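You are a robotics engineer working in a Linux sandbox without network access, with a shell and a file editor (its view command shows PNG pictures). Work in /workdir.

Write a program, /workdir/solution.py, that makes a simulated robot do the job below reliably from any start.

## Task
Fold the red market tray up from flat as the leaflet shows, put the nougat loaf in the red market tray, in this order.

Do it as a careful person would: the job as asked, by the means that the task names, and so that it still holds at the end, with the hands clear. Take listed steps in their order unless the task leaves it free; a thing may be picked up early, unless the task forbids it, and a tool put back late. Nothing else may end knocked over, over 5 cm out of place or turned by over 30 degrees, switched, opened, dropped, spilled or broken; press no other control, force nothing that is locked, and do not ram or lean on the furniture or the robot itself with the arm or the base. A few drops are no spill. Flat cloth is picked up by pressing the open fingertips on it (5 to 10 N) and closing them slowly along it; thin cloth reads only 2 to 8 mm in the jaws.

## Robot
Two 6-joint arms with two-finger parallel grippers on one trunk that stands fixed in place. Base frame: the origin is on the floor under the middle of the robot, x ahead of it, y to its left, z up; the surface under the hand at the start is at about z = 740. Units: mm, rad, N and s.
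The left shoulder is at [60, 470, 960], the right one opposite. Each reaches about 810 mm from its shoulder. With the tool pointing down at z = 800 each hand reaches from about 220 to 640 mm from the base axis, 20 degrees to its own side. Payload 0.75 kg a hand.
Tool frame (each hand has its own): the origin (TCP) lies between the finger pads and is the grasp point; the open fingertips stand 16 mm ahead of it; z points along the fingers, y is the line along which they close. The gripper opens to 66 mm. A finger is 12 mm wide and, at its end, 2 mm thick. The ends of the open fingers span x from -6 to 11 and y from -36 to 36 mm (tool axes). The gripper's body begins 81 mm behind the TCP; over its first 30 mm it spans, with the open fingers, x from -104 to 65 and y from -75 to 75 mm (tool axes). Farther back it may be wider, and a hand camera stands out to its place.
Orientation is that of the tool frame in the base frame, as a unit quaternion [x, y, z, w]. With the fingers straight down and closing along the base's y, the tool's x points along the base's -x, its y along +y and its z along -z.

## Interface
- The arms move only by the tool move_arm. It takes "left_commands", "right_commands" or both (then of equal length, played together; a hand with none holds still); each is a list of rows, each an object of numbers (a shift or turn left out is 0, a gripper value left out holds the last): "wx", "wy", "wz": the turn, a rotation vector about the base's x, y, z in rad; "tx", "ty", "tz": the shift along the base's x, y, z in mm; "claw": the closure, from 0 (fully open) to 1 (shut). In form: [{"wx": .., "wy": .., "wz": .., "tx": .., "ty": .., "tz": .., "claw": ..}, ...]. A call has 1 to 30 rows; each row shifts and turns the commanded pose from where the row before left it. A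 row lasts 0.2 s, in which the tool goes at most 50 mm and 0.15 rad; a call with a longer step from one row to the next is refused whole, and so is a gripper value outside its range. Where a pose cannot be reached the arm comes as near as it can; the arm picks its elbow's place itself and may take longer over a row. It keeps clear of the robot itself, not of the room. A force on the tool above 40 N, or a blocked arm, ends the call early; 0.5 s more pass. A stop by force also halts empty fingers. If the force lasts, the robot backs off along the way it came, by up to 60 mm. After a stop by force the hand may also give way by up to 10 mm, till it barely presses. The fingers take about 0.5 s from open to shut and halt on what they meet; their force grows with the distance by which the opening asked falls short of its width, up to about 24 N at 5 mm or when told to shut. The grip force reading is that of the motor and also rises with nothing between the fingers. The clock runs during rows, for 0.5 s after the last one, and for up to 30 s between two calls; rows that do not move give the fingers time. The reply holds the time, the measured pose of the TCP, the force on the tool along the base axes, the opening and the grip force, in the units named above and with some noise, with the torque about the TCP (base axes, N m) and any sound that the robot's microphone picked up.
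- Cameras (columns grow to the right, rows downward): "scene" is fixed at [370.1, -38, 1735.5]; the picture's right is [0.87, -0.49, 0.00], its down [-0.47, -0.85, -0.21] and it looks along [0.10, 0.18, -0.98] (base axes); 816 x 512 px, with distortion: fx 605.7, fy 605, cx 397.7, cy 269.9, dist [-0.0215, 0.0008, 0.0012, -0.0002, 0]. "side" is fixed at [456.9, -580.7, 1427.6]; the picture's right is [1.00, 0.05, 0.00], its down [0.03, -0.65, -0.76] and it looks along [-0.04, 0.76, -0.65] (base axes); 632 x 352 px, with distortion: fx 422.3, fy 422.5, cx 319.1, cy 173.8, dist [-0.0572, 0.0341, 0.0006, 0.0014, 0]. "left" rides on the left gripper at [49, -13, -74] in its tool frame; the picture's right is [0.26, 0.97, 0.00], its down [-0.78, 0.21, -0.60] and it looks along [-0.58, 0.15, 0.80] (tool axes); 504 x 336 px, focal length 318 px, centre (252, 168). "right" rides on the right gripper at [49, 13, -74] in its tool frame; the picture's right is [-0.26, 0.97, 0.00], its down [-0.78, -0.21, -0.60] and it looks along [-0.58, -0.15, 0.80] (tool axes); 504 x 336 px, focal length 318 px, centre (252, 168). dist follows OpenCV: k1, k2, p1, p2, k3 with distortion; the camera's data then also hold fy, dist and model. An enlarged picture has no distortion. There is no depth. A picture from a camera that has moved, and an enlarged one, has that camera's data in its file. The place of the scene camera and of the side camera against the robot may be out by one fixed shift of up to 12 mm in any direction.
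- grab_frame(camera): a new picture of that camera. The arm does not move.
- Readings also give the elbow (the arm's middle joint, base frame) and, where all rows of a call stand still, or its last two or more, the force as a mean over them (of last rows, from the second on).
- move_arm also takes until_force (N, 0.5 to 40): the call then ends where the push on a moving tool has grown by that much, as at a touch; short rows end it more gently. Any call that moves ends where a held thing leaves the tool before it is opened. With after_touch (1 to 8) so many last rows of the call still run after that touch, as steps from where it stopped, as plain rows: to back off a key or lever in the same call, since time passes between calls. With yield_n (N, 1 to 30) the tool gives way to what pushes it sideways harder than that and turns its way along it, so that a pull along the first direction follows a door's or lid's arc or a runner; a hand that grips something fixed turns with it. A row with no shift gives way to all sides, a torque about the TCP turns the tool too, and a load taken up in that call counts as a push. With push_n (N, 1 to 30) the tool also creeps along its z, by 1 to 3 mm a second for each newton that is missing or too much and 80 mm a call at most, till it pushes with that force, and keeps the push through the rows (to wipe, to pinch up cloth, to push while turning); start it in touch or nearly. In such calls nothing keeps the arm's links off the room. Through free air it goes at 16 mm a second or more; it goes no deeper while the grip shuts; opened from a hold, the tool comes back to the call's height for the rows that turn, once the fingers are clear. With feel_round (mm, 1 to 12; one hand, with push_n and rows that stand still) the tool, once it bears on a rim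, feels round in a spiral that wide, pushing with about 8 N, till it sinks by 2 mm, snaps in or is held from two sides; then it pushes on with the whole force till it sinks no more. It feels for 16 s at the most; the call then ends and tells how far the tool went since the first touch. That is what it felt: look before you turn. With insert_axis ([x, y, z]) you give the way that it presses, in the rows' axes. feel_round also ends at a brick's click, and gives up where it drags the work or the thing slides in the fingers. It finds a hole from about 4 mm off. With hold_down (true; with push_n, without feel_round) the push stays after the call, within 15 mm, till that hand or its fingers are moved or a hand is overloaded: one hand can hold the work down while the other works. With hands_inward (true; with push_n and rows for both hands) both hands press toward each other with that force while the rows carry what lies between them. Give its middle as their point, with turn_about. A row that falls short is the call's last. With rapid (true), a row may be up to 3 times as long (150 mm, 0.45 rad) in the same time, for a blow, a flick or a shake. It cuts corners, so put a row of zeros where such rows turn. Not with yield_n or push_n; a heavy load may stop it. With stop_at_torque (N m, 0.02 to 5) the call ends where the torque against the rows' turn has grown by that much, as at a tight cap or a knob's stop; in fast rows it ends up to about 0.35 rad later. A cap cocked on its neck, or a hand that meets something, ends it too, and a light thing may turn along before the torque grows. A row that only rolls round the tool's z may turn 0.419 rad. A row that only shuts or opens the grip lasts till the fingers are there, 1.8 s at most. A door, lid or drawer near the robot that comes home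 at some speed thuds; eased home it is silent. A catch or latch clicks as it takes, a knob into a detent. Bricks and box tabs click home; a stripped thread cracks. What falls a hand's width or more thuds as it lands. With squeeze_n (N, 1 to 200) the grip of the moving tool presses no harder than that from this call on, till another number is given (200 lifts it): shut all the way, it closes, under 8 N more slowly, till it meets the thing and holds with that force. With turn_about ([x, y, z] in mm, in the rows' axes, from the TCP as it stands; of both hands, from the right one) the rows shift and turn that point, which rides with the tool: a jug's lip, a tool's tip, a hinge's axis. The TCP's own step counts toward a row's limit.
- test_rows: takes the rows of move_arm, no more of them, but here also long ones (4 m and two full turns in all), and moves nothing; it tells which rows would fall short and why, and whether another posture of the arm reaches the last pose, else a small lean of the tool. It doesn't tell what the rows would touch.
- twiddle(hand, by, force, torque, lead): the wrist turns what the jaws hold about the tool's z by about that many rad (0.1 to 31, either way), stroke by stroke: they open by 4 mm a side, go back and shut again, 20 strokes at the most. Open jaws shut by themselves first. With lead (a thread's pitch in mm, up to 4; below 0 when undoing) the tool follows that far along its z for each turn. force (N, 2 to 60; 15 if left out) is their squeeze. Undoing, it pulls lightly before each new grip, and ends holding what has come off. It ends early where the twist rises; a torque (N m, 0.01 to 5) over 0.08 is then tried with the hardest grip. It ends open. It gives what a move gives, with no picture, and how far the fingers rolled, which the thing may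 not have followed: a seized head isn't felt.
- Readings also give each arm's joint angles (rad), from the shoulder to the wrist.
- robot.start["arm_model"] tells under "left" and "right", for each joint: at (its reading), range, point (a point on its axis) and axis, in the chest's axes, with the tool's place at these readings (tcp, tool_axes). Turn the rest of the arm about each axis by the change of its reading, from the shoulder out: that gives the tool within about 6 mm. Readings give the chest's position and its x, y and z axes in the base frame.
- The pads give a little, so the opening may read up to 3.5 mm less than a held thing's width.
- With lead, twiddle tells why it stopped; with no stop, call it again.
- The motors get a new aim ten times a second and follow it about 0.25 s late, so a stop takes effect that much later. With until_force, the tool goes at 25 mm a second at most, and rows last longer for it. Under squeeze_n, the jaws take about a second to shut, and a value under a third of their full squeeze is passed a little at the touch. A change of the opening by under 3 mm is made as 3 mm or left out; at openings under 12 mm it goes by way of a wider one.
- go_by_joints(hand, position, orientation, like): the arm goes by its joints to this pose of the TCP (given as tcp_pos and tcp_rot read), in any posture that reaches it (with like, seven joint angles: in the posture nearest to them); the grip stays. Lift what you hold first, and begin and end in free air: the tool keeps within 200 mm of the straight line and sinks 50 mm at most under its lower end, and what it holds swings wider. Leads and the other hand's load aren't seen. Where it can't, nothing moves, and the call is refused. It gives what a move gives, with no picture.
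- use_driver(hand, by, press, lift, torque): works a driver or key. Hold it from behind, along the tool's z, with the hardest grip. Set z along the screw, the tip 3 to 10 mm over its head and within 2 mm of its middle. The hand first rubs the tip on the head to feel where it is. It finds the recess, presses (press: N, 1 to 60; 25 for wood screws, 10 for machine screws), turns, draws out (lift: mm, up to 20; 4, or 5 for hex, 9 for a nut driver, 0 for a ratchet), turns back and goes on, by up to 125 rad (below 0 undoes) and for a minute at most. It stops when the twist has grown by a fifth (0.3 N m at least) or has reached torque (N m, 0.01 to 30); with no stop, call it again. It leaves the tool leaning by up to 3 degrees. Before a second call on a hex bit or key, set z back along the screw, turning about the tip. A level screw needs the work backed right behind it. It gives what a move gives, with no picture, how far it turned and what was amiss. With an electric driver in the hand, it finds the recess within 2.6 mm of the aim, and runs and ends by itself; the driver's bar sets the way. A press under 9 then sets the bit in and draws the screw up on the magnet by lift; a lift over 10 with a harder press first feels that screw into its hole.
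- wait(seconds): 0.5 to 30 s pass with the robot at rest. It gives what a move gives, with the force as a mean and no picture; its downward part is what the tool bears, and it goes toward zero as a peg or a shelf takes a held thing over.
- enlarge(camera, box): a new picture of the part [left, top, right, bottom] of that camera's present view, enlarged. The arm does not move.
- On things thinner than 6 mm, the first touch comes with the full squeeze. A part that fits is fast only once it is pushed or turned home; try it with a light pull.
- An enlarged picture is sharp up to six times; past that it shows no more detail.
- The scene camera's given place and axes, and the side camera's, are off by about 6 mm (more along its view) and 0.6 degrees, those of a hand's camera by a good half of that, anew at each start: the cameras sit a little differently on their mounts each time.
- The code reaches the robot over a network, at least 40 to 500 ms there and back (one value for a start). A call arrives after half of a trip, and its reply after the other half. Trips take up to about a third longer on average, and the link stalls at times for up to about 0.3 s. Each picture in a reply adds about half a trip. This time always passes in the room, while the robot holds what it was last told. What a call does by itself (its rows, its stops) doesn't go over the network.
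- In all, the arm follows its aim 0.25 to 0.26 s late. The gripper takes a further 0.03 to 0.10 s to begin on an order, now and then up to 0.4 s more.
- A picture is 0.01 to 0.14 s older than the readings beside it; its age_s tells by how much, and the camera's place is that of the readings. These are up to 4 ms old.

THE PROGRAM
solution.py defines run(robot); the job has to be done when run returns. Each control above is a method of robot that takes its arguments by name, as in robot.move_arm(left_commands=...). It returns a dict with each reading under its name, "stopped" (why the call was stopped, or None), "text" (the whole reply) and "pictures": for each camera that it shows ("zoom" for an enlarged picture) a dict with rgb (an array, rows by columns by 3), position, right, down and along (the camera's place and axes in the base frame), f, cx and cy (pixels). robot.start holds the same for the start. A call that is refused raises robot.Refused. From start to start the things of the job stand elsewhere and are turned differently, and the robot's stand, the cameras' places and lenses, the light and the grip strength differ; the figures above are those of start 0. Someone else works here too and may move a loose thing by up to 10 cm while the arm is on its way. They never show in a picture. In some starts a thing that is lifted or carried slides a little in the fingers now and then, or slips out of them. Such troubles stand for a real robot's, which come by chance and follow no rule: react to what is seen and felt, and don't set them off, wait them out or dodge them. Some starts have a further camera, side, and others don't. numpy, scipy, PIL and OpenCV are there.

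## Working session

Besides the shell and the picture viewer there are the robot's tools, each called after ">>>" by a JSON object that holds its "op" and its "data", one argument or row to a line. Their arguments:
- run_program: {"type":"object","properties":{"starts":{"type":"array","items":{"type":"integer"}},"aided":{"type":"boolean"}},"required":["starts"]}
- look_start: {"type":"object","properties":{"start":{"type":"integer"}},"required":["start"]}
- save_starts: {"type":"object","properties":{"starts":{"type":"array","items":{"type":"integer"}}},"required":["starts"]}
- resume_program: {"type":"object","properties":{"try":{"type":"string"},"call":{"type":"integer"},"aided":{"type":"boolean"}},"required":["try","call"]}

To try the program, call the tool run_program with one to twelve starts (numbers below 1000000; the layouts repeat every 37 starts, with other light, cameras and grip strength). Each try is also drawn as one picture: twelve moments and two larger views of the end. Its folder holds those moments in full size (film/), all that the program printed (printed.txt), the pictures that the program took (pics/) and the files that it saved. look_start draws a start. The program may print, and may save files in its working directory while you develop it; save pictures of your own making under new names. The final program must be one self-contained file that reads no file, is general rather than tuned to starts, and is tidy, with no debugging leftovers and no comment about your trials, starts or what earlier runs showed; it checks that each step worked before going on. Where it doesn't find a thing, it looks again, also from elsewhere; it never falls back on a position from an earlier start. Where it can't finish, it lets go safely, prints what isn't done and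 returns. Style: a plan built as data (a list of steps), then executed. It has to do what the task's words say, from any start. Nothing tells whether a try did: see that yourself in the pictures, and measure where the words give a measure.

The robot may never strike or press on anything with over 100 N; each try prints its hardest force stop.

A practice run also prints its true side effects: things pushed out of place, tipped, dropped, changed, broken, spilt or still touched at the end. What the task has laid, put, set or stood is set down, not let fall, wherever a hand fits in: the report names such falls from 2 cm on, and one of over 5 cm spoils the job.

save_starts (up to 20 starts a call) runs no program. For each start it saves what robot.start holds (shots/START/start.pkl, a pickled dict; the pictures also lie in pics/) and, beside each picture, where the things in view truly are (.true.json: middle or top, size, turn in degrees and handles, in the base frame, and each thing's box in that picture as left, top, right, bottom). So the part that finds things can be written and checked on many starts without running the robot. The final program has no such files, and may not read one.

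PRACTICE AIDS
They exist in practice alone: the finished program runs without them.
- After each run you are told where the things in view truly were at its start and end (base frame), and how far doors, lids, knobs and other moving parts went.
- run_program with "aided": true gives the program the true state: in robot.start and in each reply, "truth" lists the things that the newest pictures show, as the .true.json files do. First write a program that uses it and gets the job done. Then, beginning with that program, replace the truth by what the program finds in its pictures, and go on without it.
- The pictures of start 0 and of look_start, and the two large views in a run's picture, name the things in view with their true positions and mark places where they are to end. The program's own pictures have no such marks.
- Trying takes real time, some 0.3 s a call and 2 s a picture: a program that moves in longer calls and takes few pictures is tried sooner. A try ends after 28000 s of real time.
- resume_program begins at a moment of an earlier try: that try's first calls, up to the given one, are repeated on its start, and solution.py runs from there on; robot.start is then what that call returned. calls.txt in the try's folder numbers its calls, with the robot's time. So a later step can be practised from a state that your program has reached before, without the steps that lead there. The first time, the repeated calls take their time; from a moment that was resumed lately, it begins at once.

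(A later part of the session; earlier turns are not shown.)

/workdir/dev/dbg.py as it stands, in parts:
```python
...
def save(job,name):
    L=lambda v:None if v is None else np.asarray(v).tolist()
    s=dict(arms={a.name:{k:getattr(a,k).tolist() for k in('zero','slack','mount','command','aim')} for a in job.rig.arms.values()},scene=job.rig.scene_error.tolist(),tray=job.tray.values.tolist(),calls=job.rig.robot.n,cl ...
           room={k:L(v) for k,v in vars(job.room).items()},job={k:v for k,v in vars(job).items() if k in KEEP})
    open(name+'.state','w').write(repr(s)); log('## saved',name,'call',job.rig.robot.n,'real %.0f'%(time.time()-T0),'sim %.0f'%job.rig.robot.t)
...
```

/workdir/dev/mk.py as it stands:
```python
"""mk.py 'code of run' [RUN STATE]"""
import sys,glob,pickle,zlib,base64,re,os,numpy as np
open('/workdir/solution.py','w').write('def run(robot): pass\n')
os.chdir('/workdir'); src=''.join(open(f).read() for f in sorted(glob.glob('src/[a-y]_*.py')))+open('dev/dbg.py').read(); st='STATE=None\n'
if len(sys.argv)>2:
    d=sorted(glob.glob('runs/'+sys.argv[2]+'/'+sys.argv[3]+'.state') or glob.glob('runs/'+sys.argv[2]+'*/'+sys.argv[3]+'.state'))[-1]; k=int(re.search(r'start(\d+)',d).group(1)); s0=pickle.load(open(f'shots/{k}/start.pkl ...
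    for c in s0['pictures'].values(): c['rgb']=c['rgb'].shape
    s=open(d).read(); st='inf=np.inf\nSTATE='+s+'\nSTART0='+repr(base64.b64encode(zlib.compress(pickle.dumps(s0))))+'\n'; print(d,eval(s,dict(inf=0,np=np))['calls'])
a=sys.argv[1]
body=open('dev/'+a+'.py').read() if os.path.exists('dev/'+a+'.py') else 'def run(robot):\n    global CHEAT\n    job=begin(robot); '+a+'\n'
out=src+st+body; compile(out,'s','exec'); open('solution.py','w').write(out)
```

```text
truly, at the start (base frame, mm): red market tray middle [357.0, 121.0, 741.0], turned -90.0 degrees; nougat loaf middle [488.0, -121.0, 757.0], turned -82.0 degrees; red market tray inside top [361.0, 121.0, 742.0], turned -90.0 degrees; red market tray right inner wall middle [356.0, -44.0, 741.0], turned to -0.0 degrees (shut 90.0, open 0.0); red market tray right wall top middle [356.0, -19.0, 741.0], turned to -0.0 degrees (shut 90.0, open 0.0); red market tray right outer wall middle [356.0, 7.0, 741.0], turned to 0.0 degrees (shut 90.0, open 0.0); red market tray right front ear middle [282.0, 11.0, 741.0], turned to 0.0 degrees (shut 90.0, open 0.0); red market tray right back ear middle [430.0, 10.0, 741.0], turned to 0.0 degrees (shut 90.0, open 0.0); red market tray left outer wall middle [358.0, 236.0, 741.0], turned to 0.0 degrees (shut 90.0, open 0.0); red market tray left wall top middle [358.0, 262.0, 741.0], turned to -0.0 degrees (shut 90.0, open 0.0); red market tray left back ear middle [432.0, 232.0, 741.0], turned to 0.0 degrees (shut 90.0, open 0.0); red market tray left inner wall middle [358.0, 287.0, 741.0], turned to -0.0 degrees (shut 90.0, open 0.0); red market tray left front ear middle [284.0, 233.0, 741.0], turned to -0.0 degrees (shut 90.0, open 0.0); red market tray back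 wall middle [433.0, 121.0, 741.0], turned to -0.0 degrees (shut 90.0, open 0.0); red market tray front wall middle [281.0, 122.0, 741.0], turned to -0.0 degrees (shut 90.0, open 0.0)
truly, at the end (base frame, mm): red market tray middle [384.0, -55.0, 741.0], turned -92.0 degrees; nougat loaf middle [384.0, -54.0, 759.0], turned 88.0 degrees; red market tray inside top [388.0, -55.0, 742.0], turned -92.0 degrees; red market tray right wall top middle [380.0, -143.0, 788.0], turned to 91.6 degrees (shut 90.0, open 0.0); red market tray right front ear middle [351.0, -142.0, 763.0], turned to 89.4 degrees (shut 90.0, open 0.0); red market tray right outer wall middle [380.0, -146.0, 765.0], turned to 89.4 degrees (shut 90.0, open 0.0); red market tray right inner wall middle [380.0, -141.0, 765.0], turned to 88.5 degrees (shut 90.0, open 0.0); red market tray right back ear middle [410.0, -144.0, 763.0], turned to 89.4 degrees (shut 90.0, open 0.0); red market tray front wall middle [332.0, -53.0, 764.0], turned to 90.3 degrees (shut 90.0, open 0.0); red market tray left wall top middle [387.0, 34.0, 788.0], turned to 87.6 degrees (shut 90.0, open 0.0); red market tray left front ear middle [357.0, 35.0, 763.0], turned to 89.4 degrees (shut 90.0, open 0.0); red market tray back wall middle [436.0, -57.0, 764.0], turned to 89.2 degrees (shut 90.0, open 0.0); red market tray left outer wall middle [387.0, 36.0, 765.0], turned to 89.4 degrees (shut 90.0, open 0.0); red market tray left inner wall middle [387.0, 31.0, 765.0], turned to 91.7 degrees (shut 90.0, open 0.0)
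truly, parts that move: red market tray right inner wall turns from 90 (shut) to 0 (open) degrees: -0 at the start, -1.1 to 106.8 on the way, 88.5 at the end; red market tray right wall top turns from 90 (shut) to 0 (open) degrees: -0 at the start, -2.2 to 135.8 on the way, 91.6 at the end; red market tray right outer wall turns from 90 (shut) to 0 (open) degrees: 0 at the start, -12.8 to 90.6 on the way, 89.4 at the end; red market tray right front ear turns from 90 (shut) to 0 (open) degrees: 0 at the start, -0.5 to 141.6 on the way, 89.4 at the end; red market tray right back ear turns from 90 (shut) to 0 (open) degrees: 0 at the start, -0.8 to 145 on the way, 89.4 at the end; red market tray left outer wall turns from 90 (shut) to 0 (open) degrees: 0 at the start, -3.3 to 90.6 on the way, 89.4 at the end; red market tray left wall top turns from 90 (shut) to 0 (open) degrees: -0 at the start, -0.1 to 129.2 on the way, 87.6 at the end; red market tray left back ear turns from 90 (shut) to 0 (open) degrees: 0 at the start, 0 to 145.3 on the way, 89.4 at the end
The tray is folded and the loaf lies in it.

start 2019: the program ran to its end; ended at 1262 s after 449 calls; force stops 0; side effects: none; picture: runs/082_start2019/film.png
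truly, at the start (base frame, mm): red market tray middle [461.0, 35.0, 741.0], turned -82.0 degrees; nougat loaf middle [606.0, -270.0, 757.0], turned -165.0 degrees; red market tray inside top [465.0, 35.0, 742.0], turned -82.0 degrees; red market tray left front ear middle [373.0, 135.0, 741.0], turned to -0.0 degrees (shut 90.0, open 0.0); red market tray front wall middle [386.0, 25.0, 741.0], turned to -0.0 degrees (shut 90.0, open 0.0); red market tray left outer wall middle [446.0, 148.0, 741.0], turned to 0.0 degrees (shut 90.0, open 0.0); red market tray left wall top middle [443.0, 174.0, 741.0], turned to -0.0 degrees (shut 90.0, open 0.0); red market tray left inner wall middle [439.0, 199.0, 741.0], turned to -0.0 degrees (shut 90.0, open 0.0); red market tray left back ear middle [520.0, 154.0, 741.0], turned to 0.0 degrees (shut 90.0, open 0.0); red market tray right front ear middle [402.0, -85.0, 741.0], turned to 0.0 degrees (shut 90.0, open 0.0); red market tray back wall middle [536.0, 45.0, 741.0], turned to -0.0 degrees (shut 90.0, open 0.0); hive body middle [422.0, -1000.0, 791.0], turned -90.0 degrees; red market tray right outer wall middle [476.0, -79.0, 741.0], turned to 0.0 degrees (shut 90.0, open 0.0); red market tray right wall top middle [480.0, -104.0, 741.0], turned to -0.0 degrees (shut 90.0, open 0.0); red market tray right back ear middle [549.0, -65.0, 741.0], turned to 0.0 degrees (shut 90.0, open 0.0); red market tray right inner wall middle [483.0, -129.0, 741.0], turned to -0.0 degrees (shut 90.0, open 0.0)
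truly, at the end (base frame, mm): red market tray middle [406.0, -52.0, 741.0], turned -90.0 degrees; nougat loaf middle [409.0, -49.0, 759.0], turned -89.0 degrees; red market tray inside top [410.0, -52.0, 742.0], turned -90.0 degrees; red market tray right wall top middle [406.0, -141.0, 788.0], turned to 93.5 degrees (shut 90.0, open 0.0); red market tray right front ear middle [377.0, -141.0, 762.0], turned to 89.5 degrees (shut 90.0, open 0.0); red market tray right outer wall middle [406.0, -143.0, 765.0], turned to 89.4 degrees (shut 90.0, open 0.0); red market tray right inner wall middle [406.0, -138.0, 765.0], turned to 85.8 degrees (shut 90.0, open 0.0); red market tray right back ear middle [436.0, -140.0, 763.0], turned to 89.4 degrees (shut 90.0, open 0.0); red market tray front wall middle [354.0, -52.0, 764.0], turned to 91.0 degrees (shut 90.0, open 0.0); red market tray left wall top middle [405.0, 37.0, 788.0], turned to 89.4 degrees (shut 90.0, open 0.0); red market tray left front ear middle [376.0, 37.0, 762.0], turned to 89.5 degrees (shut 90.0, open 0.0)
truly, parts that move: red market tray left front ear turns from 90 (shut) to 0 (open) degrees: -0 at the start, -1.4 to 144.4 on the way, 89.5 at the end; red market tray front wall turns from 90 (shut) to 0 (open) degrees: -0 at the start, -0.2 to 129.8 on the way, 91 at the end; red market tray left outer wall turns from 90 (shut) to 0 (open) degrees: 0 at the start, -8.6 to 90.5 on the way, 89.4 at the end; red market tray left wall top turns from 90 (shut) to 0 (open) degrees: -0 at the start, -0 to 138.4 on the way, 89.4 at the end; red market tray left inner wall turns from 90 (shut) to 0 (open) degrees: -0 at the start, -0 to 119.2 on the way, 89.7 at the end; red market tray left back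 ear turns from 90 (shut) to 0 (open) degrees: 0 at the start, 0 to 144.3 on the way, 89.4 at the end; red market tray right front ear turns from 90 (shut) to 0 (open) degrees: 0 at the start, 0 to 144.6 on the way, 89.5 at the end; red market tray back wall turns from 90 (shut) to 0 (open) degrees: -0 at the start, -0 to 132.8 on the way, 89.3 at the end
put the loaf in the tray: missed the loaf
The tray is folded and the loaf lies in it.

start 2023: the program ran to its end; ended at 1157 s after 437 calls; force stops 0; side effects: none; picture: runs/082_start2023/film.png
truly, at the start (base frame, mm): red market tray middle [443.0, 285.0, 741.0], turned 132.0 degrees; nougat loaf middle [445.0, -241.0, 757.0], turned 144.0 degrees; red market tray inside top [440.0, 282.0, 742.0], turned 132.0 degrees; red market tray right wall top middle [349.0, 389.0, 741.0], turned to -0.0 degrees (shut 90.0, open 0.0); red market tray right outer wall middle [366.0, 370.0, 741.0], turned to 0.0 degrees (shut 90.0, open 0.0); red market tray right inner wall middle [332.0, 407.0, 741.0], turned to -0.0 degrees (shut 90.0, open 0.0); red market tray right front ear middle [423.0, 417.0, 741.0], turned to 0.0 degrees (shut 90.0, open 0.0); red market tray right back ear middle [314.0, 317.0, 741.0], turned to 0.0 degrees (shut 90.0, open 0.0); red market tray front wall middle [499.0, 336.0, 741.0], turned to -0.0 degrees (shut 90.0, open 0.0); red market tray back wall middle [387.0, 234.0, 741.0], turned to -0.0 degrees (shut 90.0, open 0.0); red market tray left outer wall middle [520.0, 200.0, 741.0], turned to 0.0 degrees (shut 90.0, open 0.0); red market tray left back ear middle [463.0, 153.0, 741.0], turned to 0.0 degrees (shut 90.0, open 0.0); red market tray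 left front ear middle [572.0, 253.0, 741.0], turned to -0.0 degrees (shut 90.0, open 0.0); red market tray left wall top middle [538.0, 181.0, 741.0], turned to -0.0 degrees (shut 90.0, open 0.0); red market tray left inner wall middle [555.0, 163.0, 741.0], turned to -0.0 degrees (shut 90.0, open 0.0)
truly, at the end (base frame, mm): red market tray middle [398.0, -52.0, 741.0], turned 90.0 degrees; nougat loaf middle [399.0, -60.0, 759.0], turned 90.0 degrees; red market tray inside top [394.0, -52.0, 742.0], turned 90.0 degrees; red market tray left wall top middle [398.0, -140.0, 788.0], turned to 91.5 degrees (shut 90.0, open 0.0); red market tray left back ear middle [368.0, -140.0, 762.0], turned to 89.5 degrees (shut 90.0, open 0.0); red market tray left outer wall middle [398.0, -143.0, 765.0], turned to 89.4 degrees (shut 90.0, open 0.0); red market tray left inner wall middle [398.0, -138.0, 765.0], turned to 88.6 degrees (shut 90.0, open 0.0); red market tray left front ear middle [428.0, -140.0, 763.0], turned to 89.4 degrees (shut 90.0, open 0.0); red market tray back wall middle [346.0, -52.0, 764.0], turned to 90.9 degrees (shut 90.0, open 0.0); red market tray right wall top middle [397.0, 37.0, 788.0], turned to 88.6 degrees (shut 90.0, open 0.0); red market tray right back ear middle [368.0, 37.0, 762.0], turned to 89.5 degrees (shut 90.0, open 0.0); red market tray right outer wall middle [397.0, 40.0, 765.0], turned to 89.4 degrees (shut 90.0, open 0.0); red market tray right inner wall middle [397.0, 34.0, 765.0], turned to 90.5 degrees (shut 90.0, open 0.0); red market tray front wall middle [450.0, -51.0, 764.0], turned to 89.2 degrees (shut 90.0, open 0.0)
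truly, parts that move: red market tray right wall top turns from 90 (shut) to 0 (open) degrees: -0 at the start, -0 to 112.5 on the way, 88.6 at the end; red market tray right outer wall turns from 90 (shut) to 0 (open) degrees: 0 at the start, -6.9 to 90.6 on the way, 89.4 at the end; red market tray right inner wall turns from 90 (shut) to 0 (open) degrees: -0 at the start, -0 to 120.4 on the way, 90.5 at the end; red market tray right front ear turns from 90 (shut) to 0 (open) degrees: 0 at the start, 0 to 145.4 on the way, 89.4 at the end; red market tray right back ear turns from 90 (shut) to 0 (open) degrees: 0 at the start, 0 to 143.5 on the way, 89.5 at the end; red market tray front wall turns from 90 (shut) to 0 (open) degrees: -0 at the start, -0.1 to 131.3 on the way, 89.2 at the end; red market tray back wall turns from 90 (shut) to 0 (open) degrees: -0 at the start, -0.2 to 130.1 on the way, 90.9 at the end; red market tray left outer wall turns from 90 (shut) to 0 (open) degrees: 0 at the start, -10.8 to 90.6 on the way, 89.4 at the end
put the loaf in the tray: missed the loaf
The tray is folded and the loaf lies in it.

start 2026: the program ran to its end; ended at 1136 s after 437 calls; force stops 0; side effects: none; picture: runs/082_start2026/film.png
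truly, at the start (base frame, mm): red market tray middle [445.0, 103.0, 741.0], turned 170.0 degrees; nougat loaf middle [440.0, -219.0, 757.0], turned -109.0 degrees; red market tray inside top [444.0, 99.0, 742.0], turned 170.0 degrees; red market tray right front ear middle [348.0, 195.0, 741.0], turned to 0.0 degrees (shut 90.0, open 0.0); red market tray right outer wall middle [332.0, 123.0, 741.0], turned to 0.0 degrees (shut 90.0, open 0.0); red market tray front wall middle [458.0, 178.0, 741.0], turned to -0.0 degrees (shut 90.0, open 0.0); red market tray right wall top middle [307.0, 127.0, 741.0], turned to -0.0 degrees (shut 90.0, open 0.0); red market tray right inner wall middle [282.0, 132.0, 741.0], turned to -0.0 degrees (shut 90.0, open 0.0); red market tray right back ear middle [323.0, 49.0, 741.0], turned to 0.0 degrees (shut 90.0, open 0.0); red market tray back wall middle [432.0, 29.0, 741.0], turned to -0.0 degrees (shut 90.0, open 0.0); red market tray left front ear middle [567.0, 157.0, 741.0], turned to -0.0 degrees (shut 90.0, open 0.0); red market tray left outer wall middle [557.0, 83.0, 741.0], turned to 0.0 degrees (shut 90.0, open 0.0); red market tray left wall top middle [583.0, 79.0, 741.0], turned to -0.0 degrees (shut 90.0, open 0.0); red market tray left back ear middle [541.0, 11.0, 741.0], turned to 0.0 degrees (shut 90.0, open 0.0); red market tray left inner wall middle [608.0, 74.0, 741.0], turned to -0.0 degrees (shut 90.0, open 0.0)
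truly, at the end (base frame, mm): red market tray middle [385.0, -59.0, 741.0], turned 87.0 degrees; nougat loaf middle [382.0, -64.0, 759.0], turned -92.0 degrees; red market tray inside top [381.0, -58.0, 742.0], turned 87.0 degrees; red market tray left wall top middle [381.0, -147.0, 788.0], turned to 89.5 degrees (shut 90.0, open 0.0); red market tray left back ear middle [351.0, -146.0, 763.0], turned to 89.5 degrees (shut 90.0, open 0.0); red market tray left outer wall middle [381.0, -150.0, 765.0], turned to 89.4 degrees (shut 90.0, open 0.0); red market tray left inner wall middle [381.0, -145.0, 765.0], turned to 90.6 degrees (shut 90.0, open 0.0); red market tray left front ear middle [411.0, -149.0, 763.0], turned to 89.4 degrees (shut 90.0, open 0.0); red market tray back wall middle [333.0, -56.0, 764.0], turned to 90.6 degrees (shut 90.0, open 0.0); red market tray front wall middle [437.0, -61.0, 764.0], turned to 89.2 degrees (shut 90.0, open 0.0); red market tray right wall top middle [389.0, 30.0, 788.0], turned to 88.4 degrees (shut 90.0, open 0.0); red market tray right back ear middle [359.0, 31.0, 763.0], turned to 89.5 degrees (shut 90.0, open 0.0)
truly, parts that move: red market tray right front ear turns from 90 (shut) to 0 (open) degrees: 0 at the start, -0.5 to 144.8 on the way, 89.4 at the end; red market tray right outer wall turns from 90 (shut) to 0 (open) degrees: 0 at the start, -6.7 to 90.5 on the way, 89.4 at the end; red market tray front wall turns from 90 (shut) to 0 (open) degrees: -0 at the start, -0.2 to 130.1 on the way, 89.2 at the end; red market tray right wall top turns from 90 (shut) to 0 (open) degrees: -0 at the start, -0 to 142 on the way, 88.4 at the end; red market tray right inner wall turns from 90 (shut) to 0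 (open) degrees: -0 at the start, -0 to 119.7 on the way, 91 at the end; red market tray right back ear turns from 90 (shut) to 0 (open) degrees: 0 at the start, 0 to 143.3 on the way, 89.5 at the end; red market tray back wall turns from 90 (shut) to 0 (open) degrees: -0 at the start, -0.1 to 130.2 on the way, 90.6 at the end; red market tray left front ear turns from 90 (shut) to 0 (open) degrees: -0 at the start, -0 to 144.5 on the way, 89.4 at the end
The tray is folded and the loaf lies in it.
```

```bash
cd /workdir && cp solution.py dev/final_082.py && ls runs/082_start2000 runs/082_start2000/film | head -40; tail -3 runs/082_start2000/calls.txt | cut -c1-300; for d in runs/082_*; do echo $d $(grep -c -i click $d/calls.txt) $(cat $d/printed.txt | tr '\n' '|'); done; cat dev/mont.py
```

```text
runs/082_start2000:
calls.txt
film
film.png
pics
printed.txt
solution.py

runs/082_start2000/film:
00_0s.png
01_52s.png
02_85s.png
03_134s.png
04_186s.png
05_265s.png
06_343s.png
07_491s.png
08_614s.png
09_858s.png
10_1008s.png
11_1126s.png
446 1125.2 s move_arm
447 1126.4 s move_arm
448 1126.4 s enlarge
runs/082_start2000 0 The tray is folded and the loaf lies in it.|
runs/082_start2001 0 The tray is folded and the loaf lies in it.|
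runs/082_start2002 0 The tray is folded and the loaf lies in it.|
runs/082_start2004 0 The tray is folded and the loaf lies in it.|
runs/082_start2005 0 The tray is folded and the loaf lies in it.|
runs/082_start2006 0 The tray is folded and the loaf lies in it.|
runs/082_start2007 0 move the loaf out of the way: missed the loaf|The tray is folded and the loaf lies in it.|
runs/082_start2011 0 The tray is folded and the loaf lies in it.|
runs/082_start2013 0 The tray is folded and the loaf lies in it.|
runs/082_start2019 0 put the loaf in the tray: missed the loaf|The tray is folded and the loaf lies in it.|
runs/082_start2023 0 put the loaf in the tray: missed the loaf|The tray is folded and the loaf lies in it.|
runs/082_start2026 0 The tray is folded and the loaf lies in it.|
"""mont.py RUN SUBSTRING COLS WIDTH [slice] -> dev/a.png"""
import sys,glob,numpy as np,cv2
from PIL import Image
d=sorted(glob.glob('/workdir/runs/'+(sys.argv[1] if sys.argv[1]!='-' else '')+'*/'))[-1]
fs=[f for f in sorted(glob.glob(d+'pics/*.png')) if any(s in f.split('/')[-1] for s in sys.argv[2].split(','))]
if len(sys.argv)>5: fs=eval('fs['+sys.argv[5]+']')
cols,W=int(sys.argv[3]),int(sys.argv[4]); H=W*2//3; ims=[]
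for f in fs:
    im=Image.open(f).convert('RGB'); k=min(W/im.width,H/im.height); c=Image.new('RGB',(W,H)); c.paste(im.resize((int(im.width*k),int(im.height*k)),Image.LANCZOS)); a=np.array(c)
    cv2.putText(a,f.split('/')[-1][:-4],(2,14),0,.5,(255,255,0),1); ims.append(a)
while len(ims)%cols: ims.append(ims[0]*0)
Image.fromarray(np.vstack([np.hstack(ims[k:k+cols]) for k in range(0,len(ims),cols)])).save('/workdir/dev/a.png'); print(d,len(fs))
```

```bash
cd /workdir && cat > dev/ends.py <<'E'
import sys,glob,numpy as np,cv2
from PIL import Image
ims=[]
for d in sorted(glob.glob('/workdir/runs/'+sys.argv[1]+'*/')):
    f=sorted(glob.glob(d+'film/*.png'))[-1]; im=Image.open(f).convert('RGB'); a=np.array(im.resize((480,300),Image.LANCZOS))
    cv2.putText(a,d.split('/')[-2],(2,14),0,.5,(255,255,0),1); ims.append(a)
while len(ims)%3: ims.append(ims[0]*0)
Image.fromarray(np.vstack([np.hstack(ims[k:k+3]) for k in range(0,len(ims),3)])).save('/workdir/dev/a.png')
E
python3 dev/ends.py 082
```

```text
(no output)
```

View /workdir/dev/a.png

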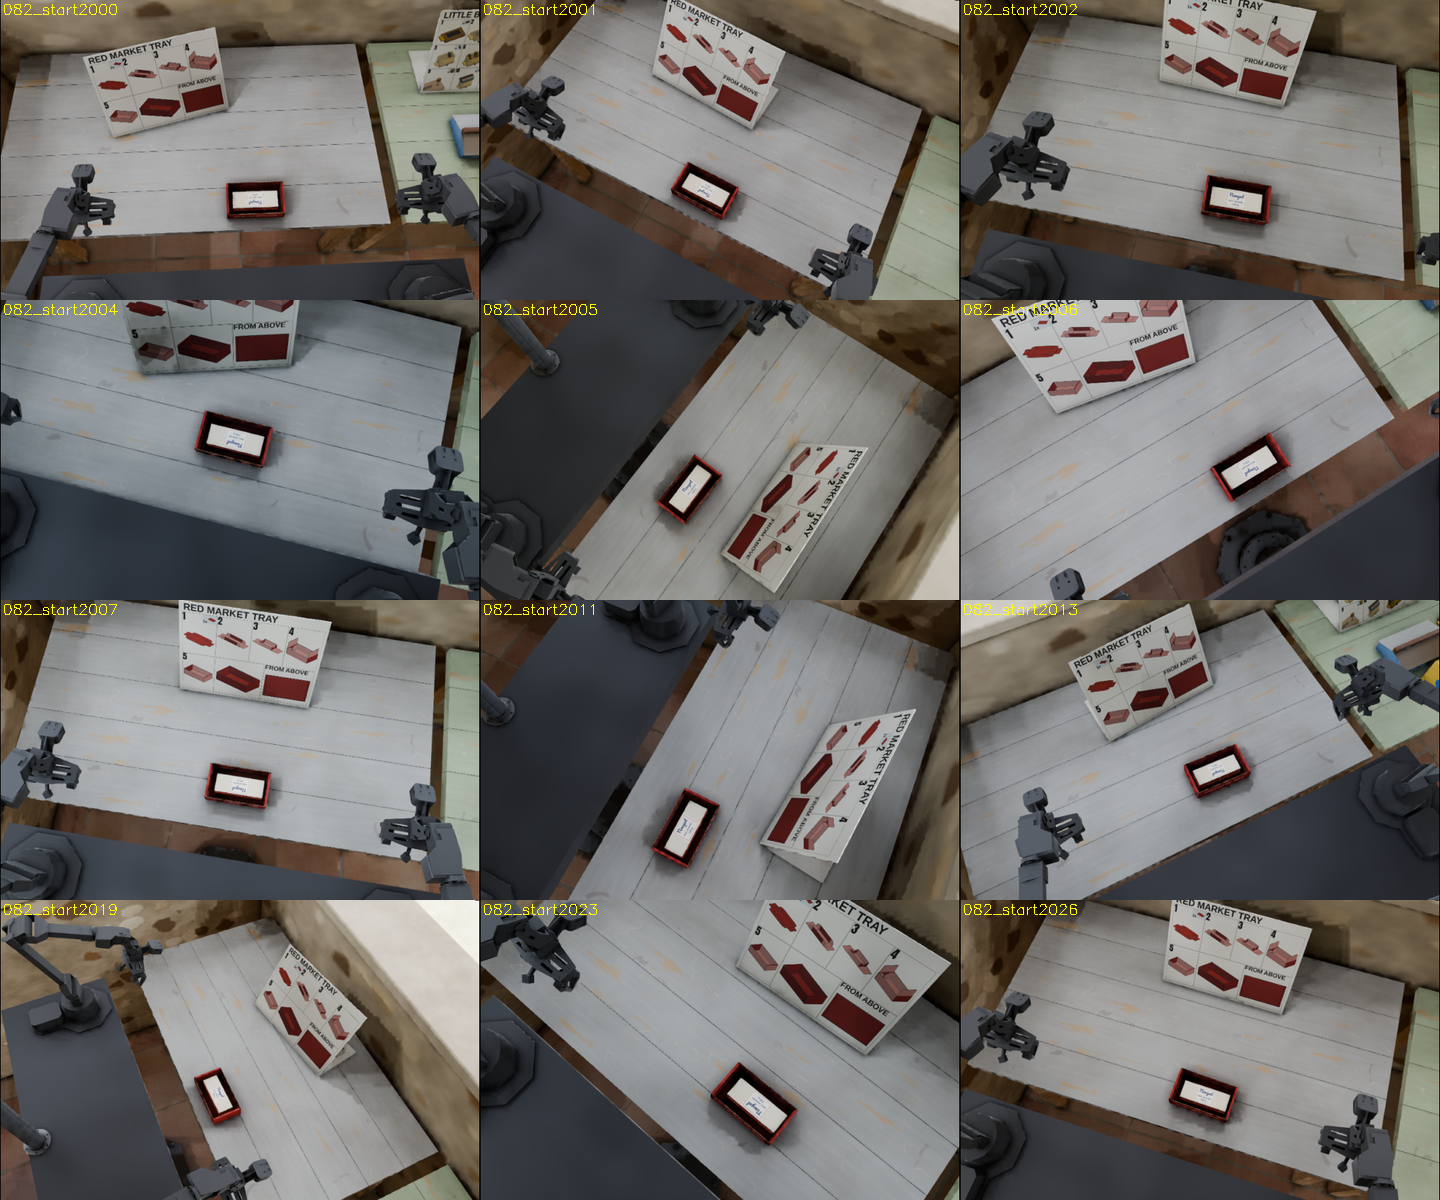

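```bash
cd /workdir && grep -n "tilt[0-9]" runs/081_start1480/log.txt | cut -c1-220 | head -20; for r in 2007 2019 2023; do echo $r; ls runs/082_start$r/pics/*.png | xargs -n1 basename | tr '\n' ' ' | cut -c1-1500; echo; done
```

```text
72:   87 shut<seize  l e[-7,0,6] r[-1,1,-1] F[-2,6,16] w3.8 | @351,292/87 e+-=35 tilt1
74:   89 lift_wall<raise_wall  l e[-2,0,1] r[0,0,1] F[1,1,-4] w0.9 | @353,292/88 w-=50 tilt1
97:   110 slide<move_tray  l e[-2,1,1] r[0,0,0] F[2,8,0] w0.9 | @472,301/90 tilt1
133:   147 bend_wall<raise_wall  l e[0,-4,3] r[-1,0,0] F[2,6,4] w0.9 | @432,297/86 w+=130 e++=7 o+=-4 t+=2 tilt1
146:   157 slide<move_tray  l e[0,-2,0] r[0,0,0] F[7,5,2] w0.9 | @406,-49/90 tilt1
242:   254 reach_under<crease_end  r e[-2,0,-4] r[0,1,0] F[2,-1,-4] w0.9 | @413,89/90 w+=67 tilt18
243:   255 travel<approach  l e[0,0,0] r[0,0,0] F[0,-1,2] w31.9 | @414,91/90 tilt18
244:   256 approach<reach_under  l e[0,1,1] r[0,0,0] F[-1,-2,2] w31.9 |  tilt18
245:   257 approach<reach_under  l e[3,0,0] r[0,0,0] F[2,4,4] w31.9 | w+=64 o+=-3 t+=-0 tilt20
269:   280 follow<roll_end  l e[1,1,-3] r[0,0,0] F[1,1,-6] w66.1 | o+=37 tilt1
270:   281 follow<roll_end  l e[1,1,-4] r[0,0,0] F[0,0,-6] w66.1 | o+=39 tilt1
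271:   282 follow<roll_end  l e[2,2,-4] r[0,0,0] F[1,0,-5] w66.1 | w+=86 e++=85 o+=57 tilt2
272:   283 roll_end<roll_end  r e[-5,-4,-1] r[0,1,0] F[-6,4,7] w0.9 | w+=92 e++=89 tilt1
275:   286 follow<roll_end  l e[4,-1,-3] r[0,0,0] F[2,-1,-4] w66.1 | e+-=86 o+=78 tilt1
276:   287 follow<roll_end  l e[4,-2,-2] r[0,0,0] F[3,3,2] w66.1 | e+-=100 o+=90 t+=69 tilt1
312:   319 slide<move_tray  l e[2,-1,1] r[0,0,0] F[6,3,2] w0.9 | @391,-50/90 tilt1
327:   333 reach_under<crease_end  l e[0,3,-4] r[0,0,0] F[-1,0,-5] w0.9 | @390,-53/90 tilt1
328:   334 travel<approach  r e[-1,2,-1] r[0,0,0] F[0,-2,2] w31.9 |  tilt1
329:   335 approach<reach_under  r e[-1,0,-2] r[0,0,0] F[-1,3,2] w31.9 |  tilt1
330:   336 approach<reach_under  r e[-1,0,2] r[0,0,0] F[-2,3,3] w31.9 | o-=-12 t-=-2 tilt1
2007
000_left.png 000_right.png 000_scene.png 000_side.png 003_zoom.png 004_zoom.png 005_zoom.png 006_zoom.png 012_left.png 016_left.png 020_left.png 024_left.png 028_left.png 033_left.png 040_right.png 043_right.png 045_right.png 048_right.png 051_right.png 053_right.png 059_zoom.png 060_zoom.png 061_zoom.png 062_zoom.png 063_zoom.png 067_right.png 069_zoom.png 073_right.png 080_zoom.png 098_left.png 099_zoom.png 114_left.png 115_zoom.png 130_left.png 131_zoom.png 142_left.png 143_zoom.png 155_left.png 156_zoom.png 170_left.png 171_zoom.png 181_left.png 182_zoom.png 193_left.png 194_zoom.png 206_left.png 207_zoom.png 215_left.png 216_zoom.png 225_right.png 226_zoom.png 238_right.png 239_zoom.png 250_right.png 251_zoom.png 256_left.png 257_zoom.png 265_left.png 266_zoom.png 275_left.png 276_zoom.png 288_left.png 289_zoom.png 300_left.png 301_zoom.png 305_right.png 306_zoom.png 315_left.png 316_zoom.png 338_left.png 339_zoom.png 373_left.png 374_zoom.png 378_right.png 379_zoom.png 388_left.png 389_zoom.png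 397_right.png 398_zoom.png 420_right.png 421_zoom.png 457_right.png 458_zoom.png 463_left.png 464_zoom.png 467_right.png 473_zoom.png 481_right.png 482_zoom.png 487_right.png 499_zoom.png 

2019
000_left.png 000_right.png 000_scene.png 000_side.png 003_zoom.png 004_zoom.png 005_zoom.png 006_zoom.png 010_left.png 013_left.png 016_left.png 020_left.png 023_left.png 026_left.png 033_right.png 036_right.png 040_right.png 043_right.png 046_right.png 050_right.png 056_zoom.png 057_zoom.png 058_zoom.png 059_zoom.png 060_zoom.png 078_left.png 079_zoom.png 097_left.png 098_zoom.png 113_left.png 114_zoom.png 126_left.png 127_zoom.png 141_left.png 142_zoom.png 151_left.png 152_zoom.png 163_left.png 164_zoom.png 174_left.png 175_zoom.png 184_left.png 185_zoom.png 194_right.png 195_zoom.png 208_right.png 209_zoom.png 220_right.png 221_zoom.png 225_left.png 226_zoom.png 235_left.png 236_zoom.png 245_left.png 246_zoom.png 258_left.png 259_zoom.png 270_left.png 271_zoom.png 275_right.png 276_zoom.png 285_left.png 286_zoom.png 309_left.png 310_zoom.png 344_left.png 345_zoom.png 350_right.png 351_zoom.png 359_left.png 360_zoom.png 369_right.png 370_zoom.png 392_right.png 393_zoom.png 428_right.png 429_zoom.png 433_left.png 434_zoom.png 437_right.png 444_zoom.png 452_right.png 453_zoom.png 457_right.png 466_zoom.png 469_right.png 475_zoom.png 484_right.png 485_zoom.png 489_right.png 501_zoom.png 

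2023
000_left.png 000_right.png 000_scene.png 000_side.png 004_zoom.png 005_zoom.png 006_zoom.png 007_zoom.png 011_left.png 015_left.png 019_left.png 023_left.png 027_left.png 031_left.png 039_right.png 042_right.png 044_right.png 047_right.png 049_right.png 052_right.png 058_zoom.png 059_zoom.png 060_zoom.png 061_zoom.png 062_zoom.png 066_right.png 073_zoom.png 090_left.png 091_zoom.png 104_left.png 105_zoom.png 121_left.png 122_zoom.png 134_left.png 135_zoom.png 147_left.png 148_zoom.png 162_left.png 163_zoom.png 175_left.png 176_zoom.png 187_left.png 188_zoom.png 197_left.png 198_zoom.png 207_right.png 208_zoom.png 220_right.png 221_zoom.png 232_right.png 233_zoom.png 238_left.png 239_zoom.png 248_left.png 249_zoom.png 257_left.png 258_zoom.png 270_left.png 271_zoom.png 282_left.png 283_zoom.png 287_right.png 288_zoom.png 297_left.png 298_zoom.png 320_left.png 321_zoom.png 353_left.png 354_zoom.png 359_right.png 360_zoom.png 368_left.png 369_zoom.png 378_right.png 379_zoom.png 401_right.png 402_zoom.png 438_right.png 439_zoom.png 443_left.png 444_zoom.png 447_right.png 449_zoom.png 453_right.png 460_zoom.png 468_right.png 469_zoom.png 473_right.png 486_zoom.png 
```

```bash
cd /workdir && python3 - <<'E'
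import numpy as np,cv2
from PIL import Image
rows=[('2007',['063_zoom','067_right','069_zoom','073_right']),('2019',['452_right','457_right','466_zoom','469_right']),('2023',['444_zoom','447_right','449_zoom','453_right'])]
out=[]
for r,fs in rows:
    l=[]
    for f in fs:
        a=np.array(Image.open(f'runs/082_start{r}/pics/{f}.png').convert('RGB').resize((390,256),Image.LANCZOS)); cv2.putText(a,r+' '+f,(2,14),0,.5,(255,255,0),1); l.append(a)
    out.append(np.hstack(l))
Image.fromarray(np.vstack(out)).save('dev/a.png')
E
sed -n 450,470p runs/082_start2019/calls.txt
```

```text
(no output)
```

View /workdir/dev/a.png

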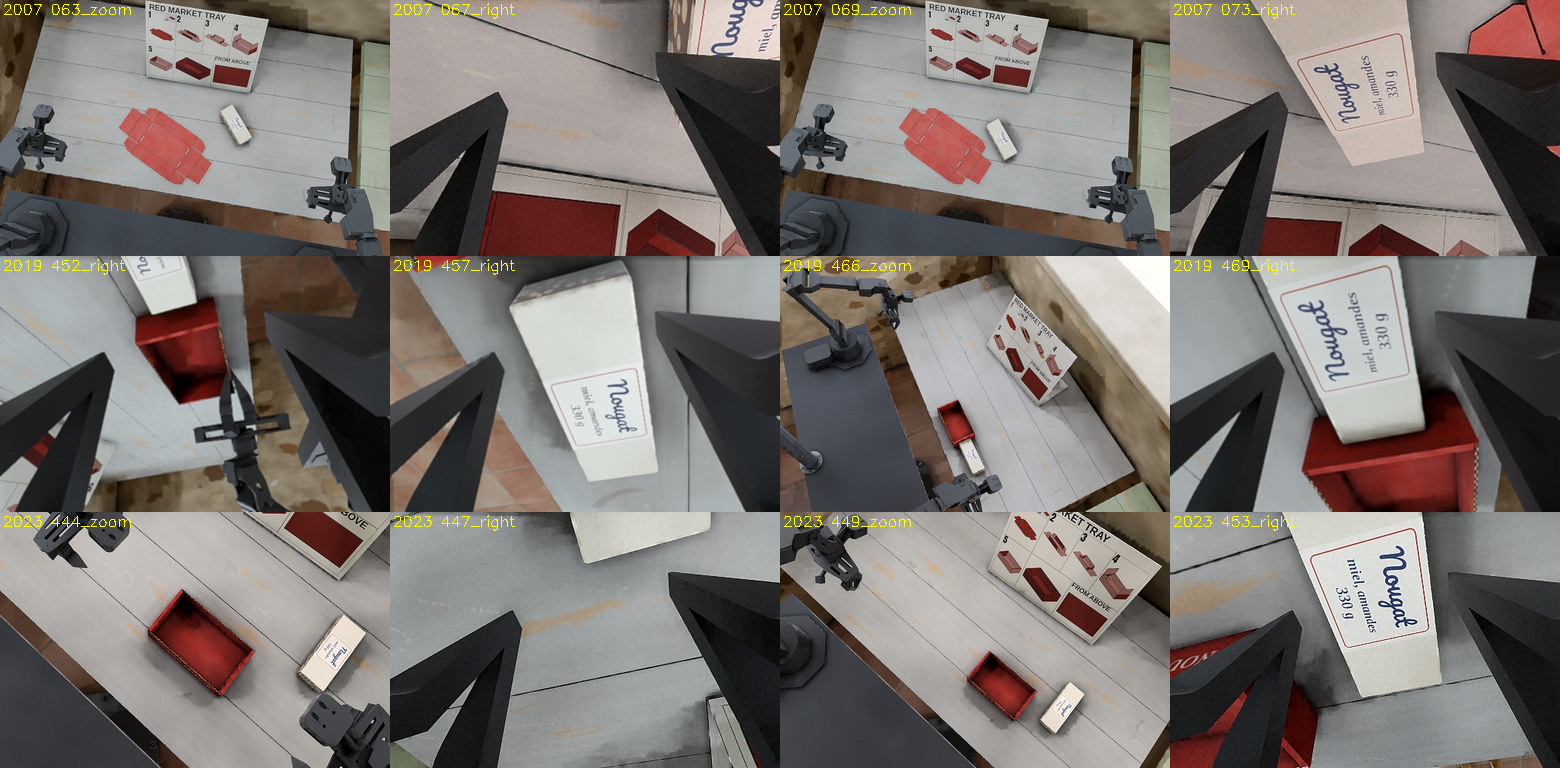

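```bash
cd /workdir && python3 dev/mk.py 'play(job)' && grep -n "^45[0-9]\|^46[0-9]" runs/082_start2019/calls.txt | head -20; tail -45 runs/082_start2019/calls.txt | tr '\n' ';'; grep -A40 "STEP 11" runs/081_start1132/log.txt | cut -c1-200; ls shots | tr '\n' ' '
```

```text
405 1130.6 s move_arm;406 1131.8 s move_arm;407 1132.2 s grab_frame;408 1134.3 s move_arm;409 1138.4 s move_arm;410 1144.5 s move_arm;411 1147.4 s move_arm;412 1149.7 s move_arm;413 1156.9 s move_arm;414 1158.5 s move_arm;415 1158.8 s enlarge;416 1167.3 s move_arm;417 1168.5 s move_arm;418 1168.8 s grab_frame;419 1170.8 s move_arm;420 1174.2 s move_arm;421 1176.6 s move_arm;422 1179.5 s move_arm;423 1184.8 s move_arm;424 1185.2 s enlarge;425 1194.2 s move_arm;426 1195.9 s move_arm;427 1197.3 s move_arm;428 1199.0 s move_arm;429 1201.4 s move_arm;430 1202.4 s move_arm;431 1207.4 s move_arm;432 1207.7 s grab_frame;433 1208.2 s enlarge;434 1216.4 s move_arm;435 1218.1 s move_arm;436 1219.3 s move_arm;437 1219.6 s grab_frame;438 1221.6 s move_arm;439 1224.8 s move_arm;440 1230.8 s move_arm;441 1234.1 s move_arm;442 1237.4 s move_arm;443 1244.4 s move_arm;444 1246.9 s move_arm;445 1249.8 s move_arm;446 1252.1 s move_arm;447 1259.2 s move_arm;448 1260.8 s move_arm;449 1261.2 s enlarge;#### STEP 11 put the loaf in the tray
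 * slide_loaf right option 0 strain 0.63
   406 travel<reach_for_loaf  r e[-2,0,1] r[0,0,0] F[1,0,1] w65.6 | 
   407 reach_for_loaf<reach_for_loaf  r e[0,-1,-1] r[0,0,0] F[1,-1,2] w65.6 | 
   409 reach_for_loaf<reach_for_loaf  r e[0,1,-1] r[0,0,0] F[1,1,2] w65.6 | 
   410 grip_loaf<reach_for_loaf  r e[0,2,-3] r[0,0,0] F[0,-1,3] w45.1 | 
SEEN [ 546.  -262.5    1.5] expected [ 549.5 -261.     1.5]
   411 slide_loaf<put_loaf  r e[-1,1,-2] r[0,0,0] F[4,-5,-7] w45.1 | loaf395,-239,758/-90 t1
   412 leave_loaf<slide_loaf  r e[0,1,-1] r[0,0,1] F[0,-1,-4] w62.1 | 
   413 travel<park  l e[1,0,1] r[0,0,0] F[0,-1,-1] w65.9 r e[2,0,2] r[0,0,0] F[1,-4,-1] w65.9 | 
LOAF [ 395.5 -240.5   89.5] off [ 1.5 -1.5 -0.5] z 757.0 tilt 0
 * hold left option 0 strain 0.59
   416 travel<approach  l e[-2,0,0] r[0,0,0] F[2,2,1] w29.8 | 
   417 approach<take_wall  l e[1,2,-1] r[0,0,0] F[-1,-2,2] w29.8 | 
   418 approach<take_wall  l e[1,-1,0] r[0,0,0] F[4,2,3] w29.8 | 
   419 shut<take_wall  l e[-1,-2,1] r[0,0,0] F[2,1,2] w0.6 | @397,-49/91 w+=91
   420 hold<put_loaf  l e[0,-2,0] r[-1,0,0] F[2,2,6] w0.6 | 
   421 travel<watch  r e[0,0,-2] r[0,0,0] F[-2,4,-1] w65.9 | 
LOOK 423 @397,-48/89 w+=93 e++=87 e-+=90 w-=90 e+-=90 e--=90 o+=88 t+=65 i+=95 o-=90 t-=82 i-=94
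   off [-0.2  1.  -0.3] t+-23 i++4 t--10 i-+6
   425 travel<reach_for_loaf  r e[-1,0,0] r[0,0,0] F[0,0,2] w65.9 | 
   426 reach_for_loaf<reach_for_loaf  r e[-1,1,-1] r[0,0,0] F[0,0,0] w65.9 | 
   428 reach_for_loaf<reach_for_loaf  r e[0,0,0] r[0,0,0] F[0,0,2] w65.9 | 
   429 grip_loaf<reach_for_loaf  r e[0,1,-1] r[0,0,1] F[0,-1,5] w44.5 | loaf393,-240,757/-90 t0
SEEN [ 393.  -238.5   90. ] expected [ 395.5 -240.5   89.5]
   430 walk_loaf_in<put_loaf  r e[1,-2,1] r[0,-1,0] F[-4,5,1] w44.5 | loaf397,-186,786/-92 t25
   431 walk_loaf_in<put_loaf  r e[1,-1,0] r[0,0,0] F[1,-1,1] w65.6 | 
   432 grip_loaf<walk_loaf_in  r e[1,0,-1] r[0,0,0] F[1,1,1] w45.4 | 
   434 walk_loaf_in<put_loaf  r e[1,-1,-1] r[0,0,0] F[-1,-1,5] w45.4 | loaf398,-50,759/-91 t0
   435 leave_loaf<walk_loaf_in  r e[2,-1,-1] r[0,0,0] F[0,0,-4] w62.4 | 
   436 release<put_loaf  l e[1,-1,-3] r[0,0,0] F[-6,-4,-3] w19.8 | 
   438 travel<park  l e[1,-2,1] r[0,0,0] F[-1,-4,-1] w65.6 r e[1,-1,1] r[0,0,0] F[2,-3,-1] w65.9 | 
LOAF [397.5 -52.   89.5] off [-0.5 -2.   0.5] z 759.0 tilt 0
## saved s11 call 439 real 1351 sim 1274
0 1 10 1000 1001 1002 1003 1004 1005 1006 1007 1008 1009 1010 1011 1012 1013 1014 1015 1016 1017 1018 1019 1020 1021 1022 1023 1024 1025 1026 1027 1028 1029 1030 1031 1032 1033 1034 1035 1036 1064 11 1101 1138 12 13 14 15 16 17 18 19 2 20 21 22 23 24 25 26 27 28 29 3 30 31 32 33 34 35 36 4 5 6 7 8 9 
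```

>>> {"op": "save_starts", "data": {
  "starts": [2019,1132,1325,1402,1287]
}}

```text
shots/2019: start.pkl, pics/000_scene.true.json, pics/000_right.true.json, pics/000_left.true.json, pics/000_side.true.json
shots/1132: start.pkl, pics/000_scene.true.json, pics/000_right.true.json, pics/000_left.true.json, pics/000_side.true.json
shots/1325: start.pkl, pics/000_scene.true.json, pics/000_right.true.json, pics/000_left.true.json, pics/000_side.true.json
shots/1402: start.pkl, pics/000_scene.true.json, pics/000_right.true.json, pics/000_left.true.json, pics/000_side.true.json
shots/1287: start.pkl, pics/000_scene.true.json, pics/000_right.true.json, pics/000_left.true.json, pics/000_side.true.json
```

```bash
cd /workdir && cat > solution.py <<'E'
def run(robot):
    s=robot.start
    print(s['text'][:900])
    r=robot.grab_frame(camera='scene')
    print([t for t in r.get('truth',[]) if 'loaf' in t['name']])
    robot.enlarge(camera='side',box=[200,60,480,216]) if True else 0
E
```

```text
(no output)
```

>>> {"op": "resume_program", "data": {
  "try": "082_start2019",
  "call": 410,
  "aided": true
}}

```text
start 2019: the program ran to its end; ended at 1146 s after 2 calls; force stops 0; side effects: market tray front is still touched; picture: runs/084_start2019/film.png
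truly, at the start (base frame, mm): red market tray middle [461.0, 35.0, 741.0], turned -82.0 degrees; nougat loaf middle [606.0, -270.0, 757.0], turned -165.0 degrees; red market tray inside top [465.0, 35.0, 742.0], turned -82.0 degrees; red market tray left front ear middle [373.0, 135.0, 741.0], turned to -0.0 degrees (shut 90.0, open 0.0); red market tray front wall middle [386.0, 25.0, 741.0], turned to -0.0 degrees (shut 90.0, open 0.0); red market tray left outer wall middle [446.0, 148.0, 741.0], turned to 0.0 degrees (shut 90.0, open 0.0); red market tray left wall top middle [443.0, 174.0, 741.0], turned to -0.0 degrees (shut 90.0, open 0.0); red market tray left inner wall middle [439.0, 199.0, 741.0], turned to -0.0 degrees (shut 90.0, open 0.0); red market tray left back ear middle [520.0, 154.0, 741.0], turned to 0.0 degrees (shut 90.0, open 0.0); red market tray right front ear middle [402.0, -85.0, 741.0], turned to 0.0 degrees (shut 90.0, open 0.0); red market tray back wall middle [536.0, 45.0, 741.0], turned to -0.0 degrees (shut 90.0, open 0.0); hive body middle [422.0, -1000.0, 791.0], turned -90.0 degrees; red market tray right outer wall middle [476.0, -79.0, 741.0], turned to 0.0 degrees (shut 90.0, open 0.0); red market tray right wall top middle [480.0, -104.0, 741.0], turned to -0.0 degrees (shut 90.0, open 0.0); red market tray right back ear middle [549.0, -65.0, 741.0], turned to 0.0 degrees (shut 90.0, open 0.0); red market tray right inner wall middle [483.0, -129.0, 741.0], turned to -0.0 degrees (shut 90.0, open 0.0)
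truly, at the end (base frame, mm): red market tray middle [403.0, -50.0, 741.0], turned -89.0 degrees; nougat loaf middle [407.0, -215.0, 757.0], turned -88.0 degrees; red market tray inside top [407.0, -50.0, 742.0], turned -89.0 degrees; red market tray right wall top middle [404.0, -139.0, 788.0], turned to 93.4 degrees (shut 90.0, open 0.0); red market tray left front ear middle [372.0, 38.0, 762.0], turned to 89.5 degrees (shut 90.0, open 0.0); red market tray right inner wall middle [404.0, -136.0, 765.0], turned to 86.8 degrees (shut 90.0, open 0.0); red market tray right outer wall middle [404.0, -141.0, 765.0], turned to 89.5 degrees (shut 90.0, open 0.0); red market tray front wall middle [351.0, -51.0, 765.0], turned to 91.4 degrees (shut 90.0, open 0.0); red market tray right front ear middle [375.0, -139.0, 762.0], turned to 89.5 degrees (shut 90.0, open 0.0); red market tray right back ear middle [434.0, -138.0, 763.0], turned to 89.4 degrees (shut 90.0, open 0.0); red market tray left inner wall middle [401.0, 36.0, 765.0], turned to 89.9 degrees (shut 90.0, open 0.0); red market tray left wall top middle [401.0, 39.0, 788.0], turned to 89.5 degrees (shut 90.0, open 0.0); red market tray left outer wall middle [401.0, 41.0, 765.0], turned to 89.4 degrees (shut 90.0, open 0.0); red market tray left back ear middle [431.0, 39.0, 763.0], turned to 89.4 degrees (shut 90.0, open 0.0); red market tray back wall middle [455.0, -49.0, 765.0], turned to 89.5 degrees (shut 90.0, open 0.0)
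truly, parts that move: red market tray left front ear turns from 90 (shut) to 0 (open) degrees: -0 at the start, -1.4 to 144.4 on the way, 89.5 at the end; red market tray front wall turns from 90 (shut) to 0 (open) degrees: -0 at the start, -0.2 to 129.8 on the way, 91.4 at the end; red market tray left outer wall turns from 90 (shut) to 0 (open) degrees: 0 at the start, -8.6 to 90.5 on the way, 89.4 at the end; red market tray left wall top turns from 90 (shut) to 0 (open) degrees: -0 at the start, -0 to 138.4 on the way, 89.5 at the end; red market tray left inner wall turns from 90 (shut) to 0 (open) degrees: -0 at the start, -0 to 119.2 on the way, 89.9 at the end; red market tray left back ear turns from 90 (shut) to 0 (open) degrees: 0 at the start, 0 to 144.3 on the way, 89.4 at the end; red market tray right front ear turns from 90 (shut) to 0 (open) degrees: 0 at the start, 0 to 144.6 on the way, 89.5 at the end; red market tray back wall turns from 90 (shut) to 0 (open) degrees: -0 at the start, -0 to 132.8 on the way, 89.5 at the end
time: 1144.5
left_tcp_pos: [358.1, 6.3, 781.1]
left_tcp_rot: [0.708, -0.67, 0.131, 0.182]
left_ft_force: [-3.0, 3.0, 0.4]
left_moment: [-0.28, -0.11, 0.12]
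left_grip_width: 0.9
left_gripper_force: 24.9
left_joint angles: [0.883, 0.747, 0.0, 1.463, 0.531, 0.684, 2.135]
left_elbow: [217.0, 278.8, 1140.0]
right_tcp_pos: [403.1, -136.2, 813.5]
right_tcp_rot: [0.699, 0.682, 0.139, -0.162]
right_ft_force: [0.6, -0.1, -0.6]
right_moment: [0.04, -0.09, -0.07]
right_grip_width: 32.2
right_gripper_force: 0.2
right_joint angles: [0.623, 0.524, 0.0, 1.756, 0.576, 0.709, 1.803]
right_elbow: [224.2, -351.9, 1189.9]
right joints allow a turn about the tool's z of: [1.222, -4.887]
chest position: [-0.1, -0.0, 960.1]
chest axes: [[1.0, 0.0, 0.0], [0.0, 1.0, 0.0], [0.0, 0.0, 1.0]]
stopped in row 24 (right hand): the held thing left the tool; the commanded pose is now the measured one
[{'name': 'nougat loaf', 'centre': [407.0, -215.0, 757.0], 'size': [144.0, 54.0, 34.0], 'yaw': -88.0, 'tilt': 0, 'foot_top_z': [740.0, 774.0]}]
```

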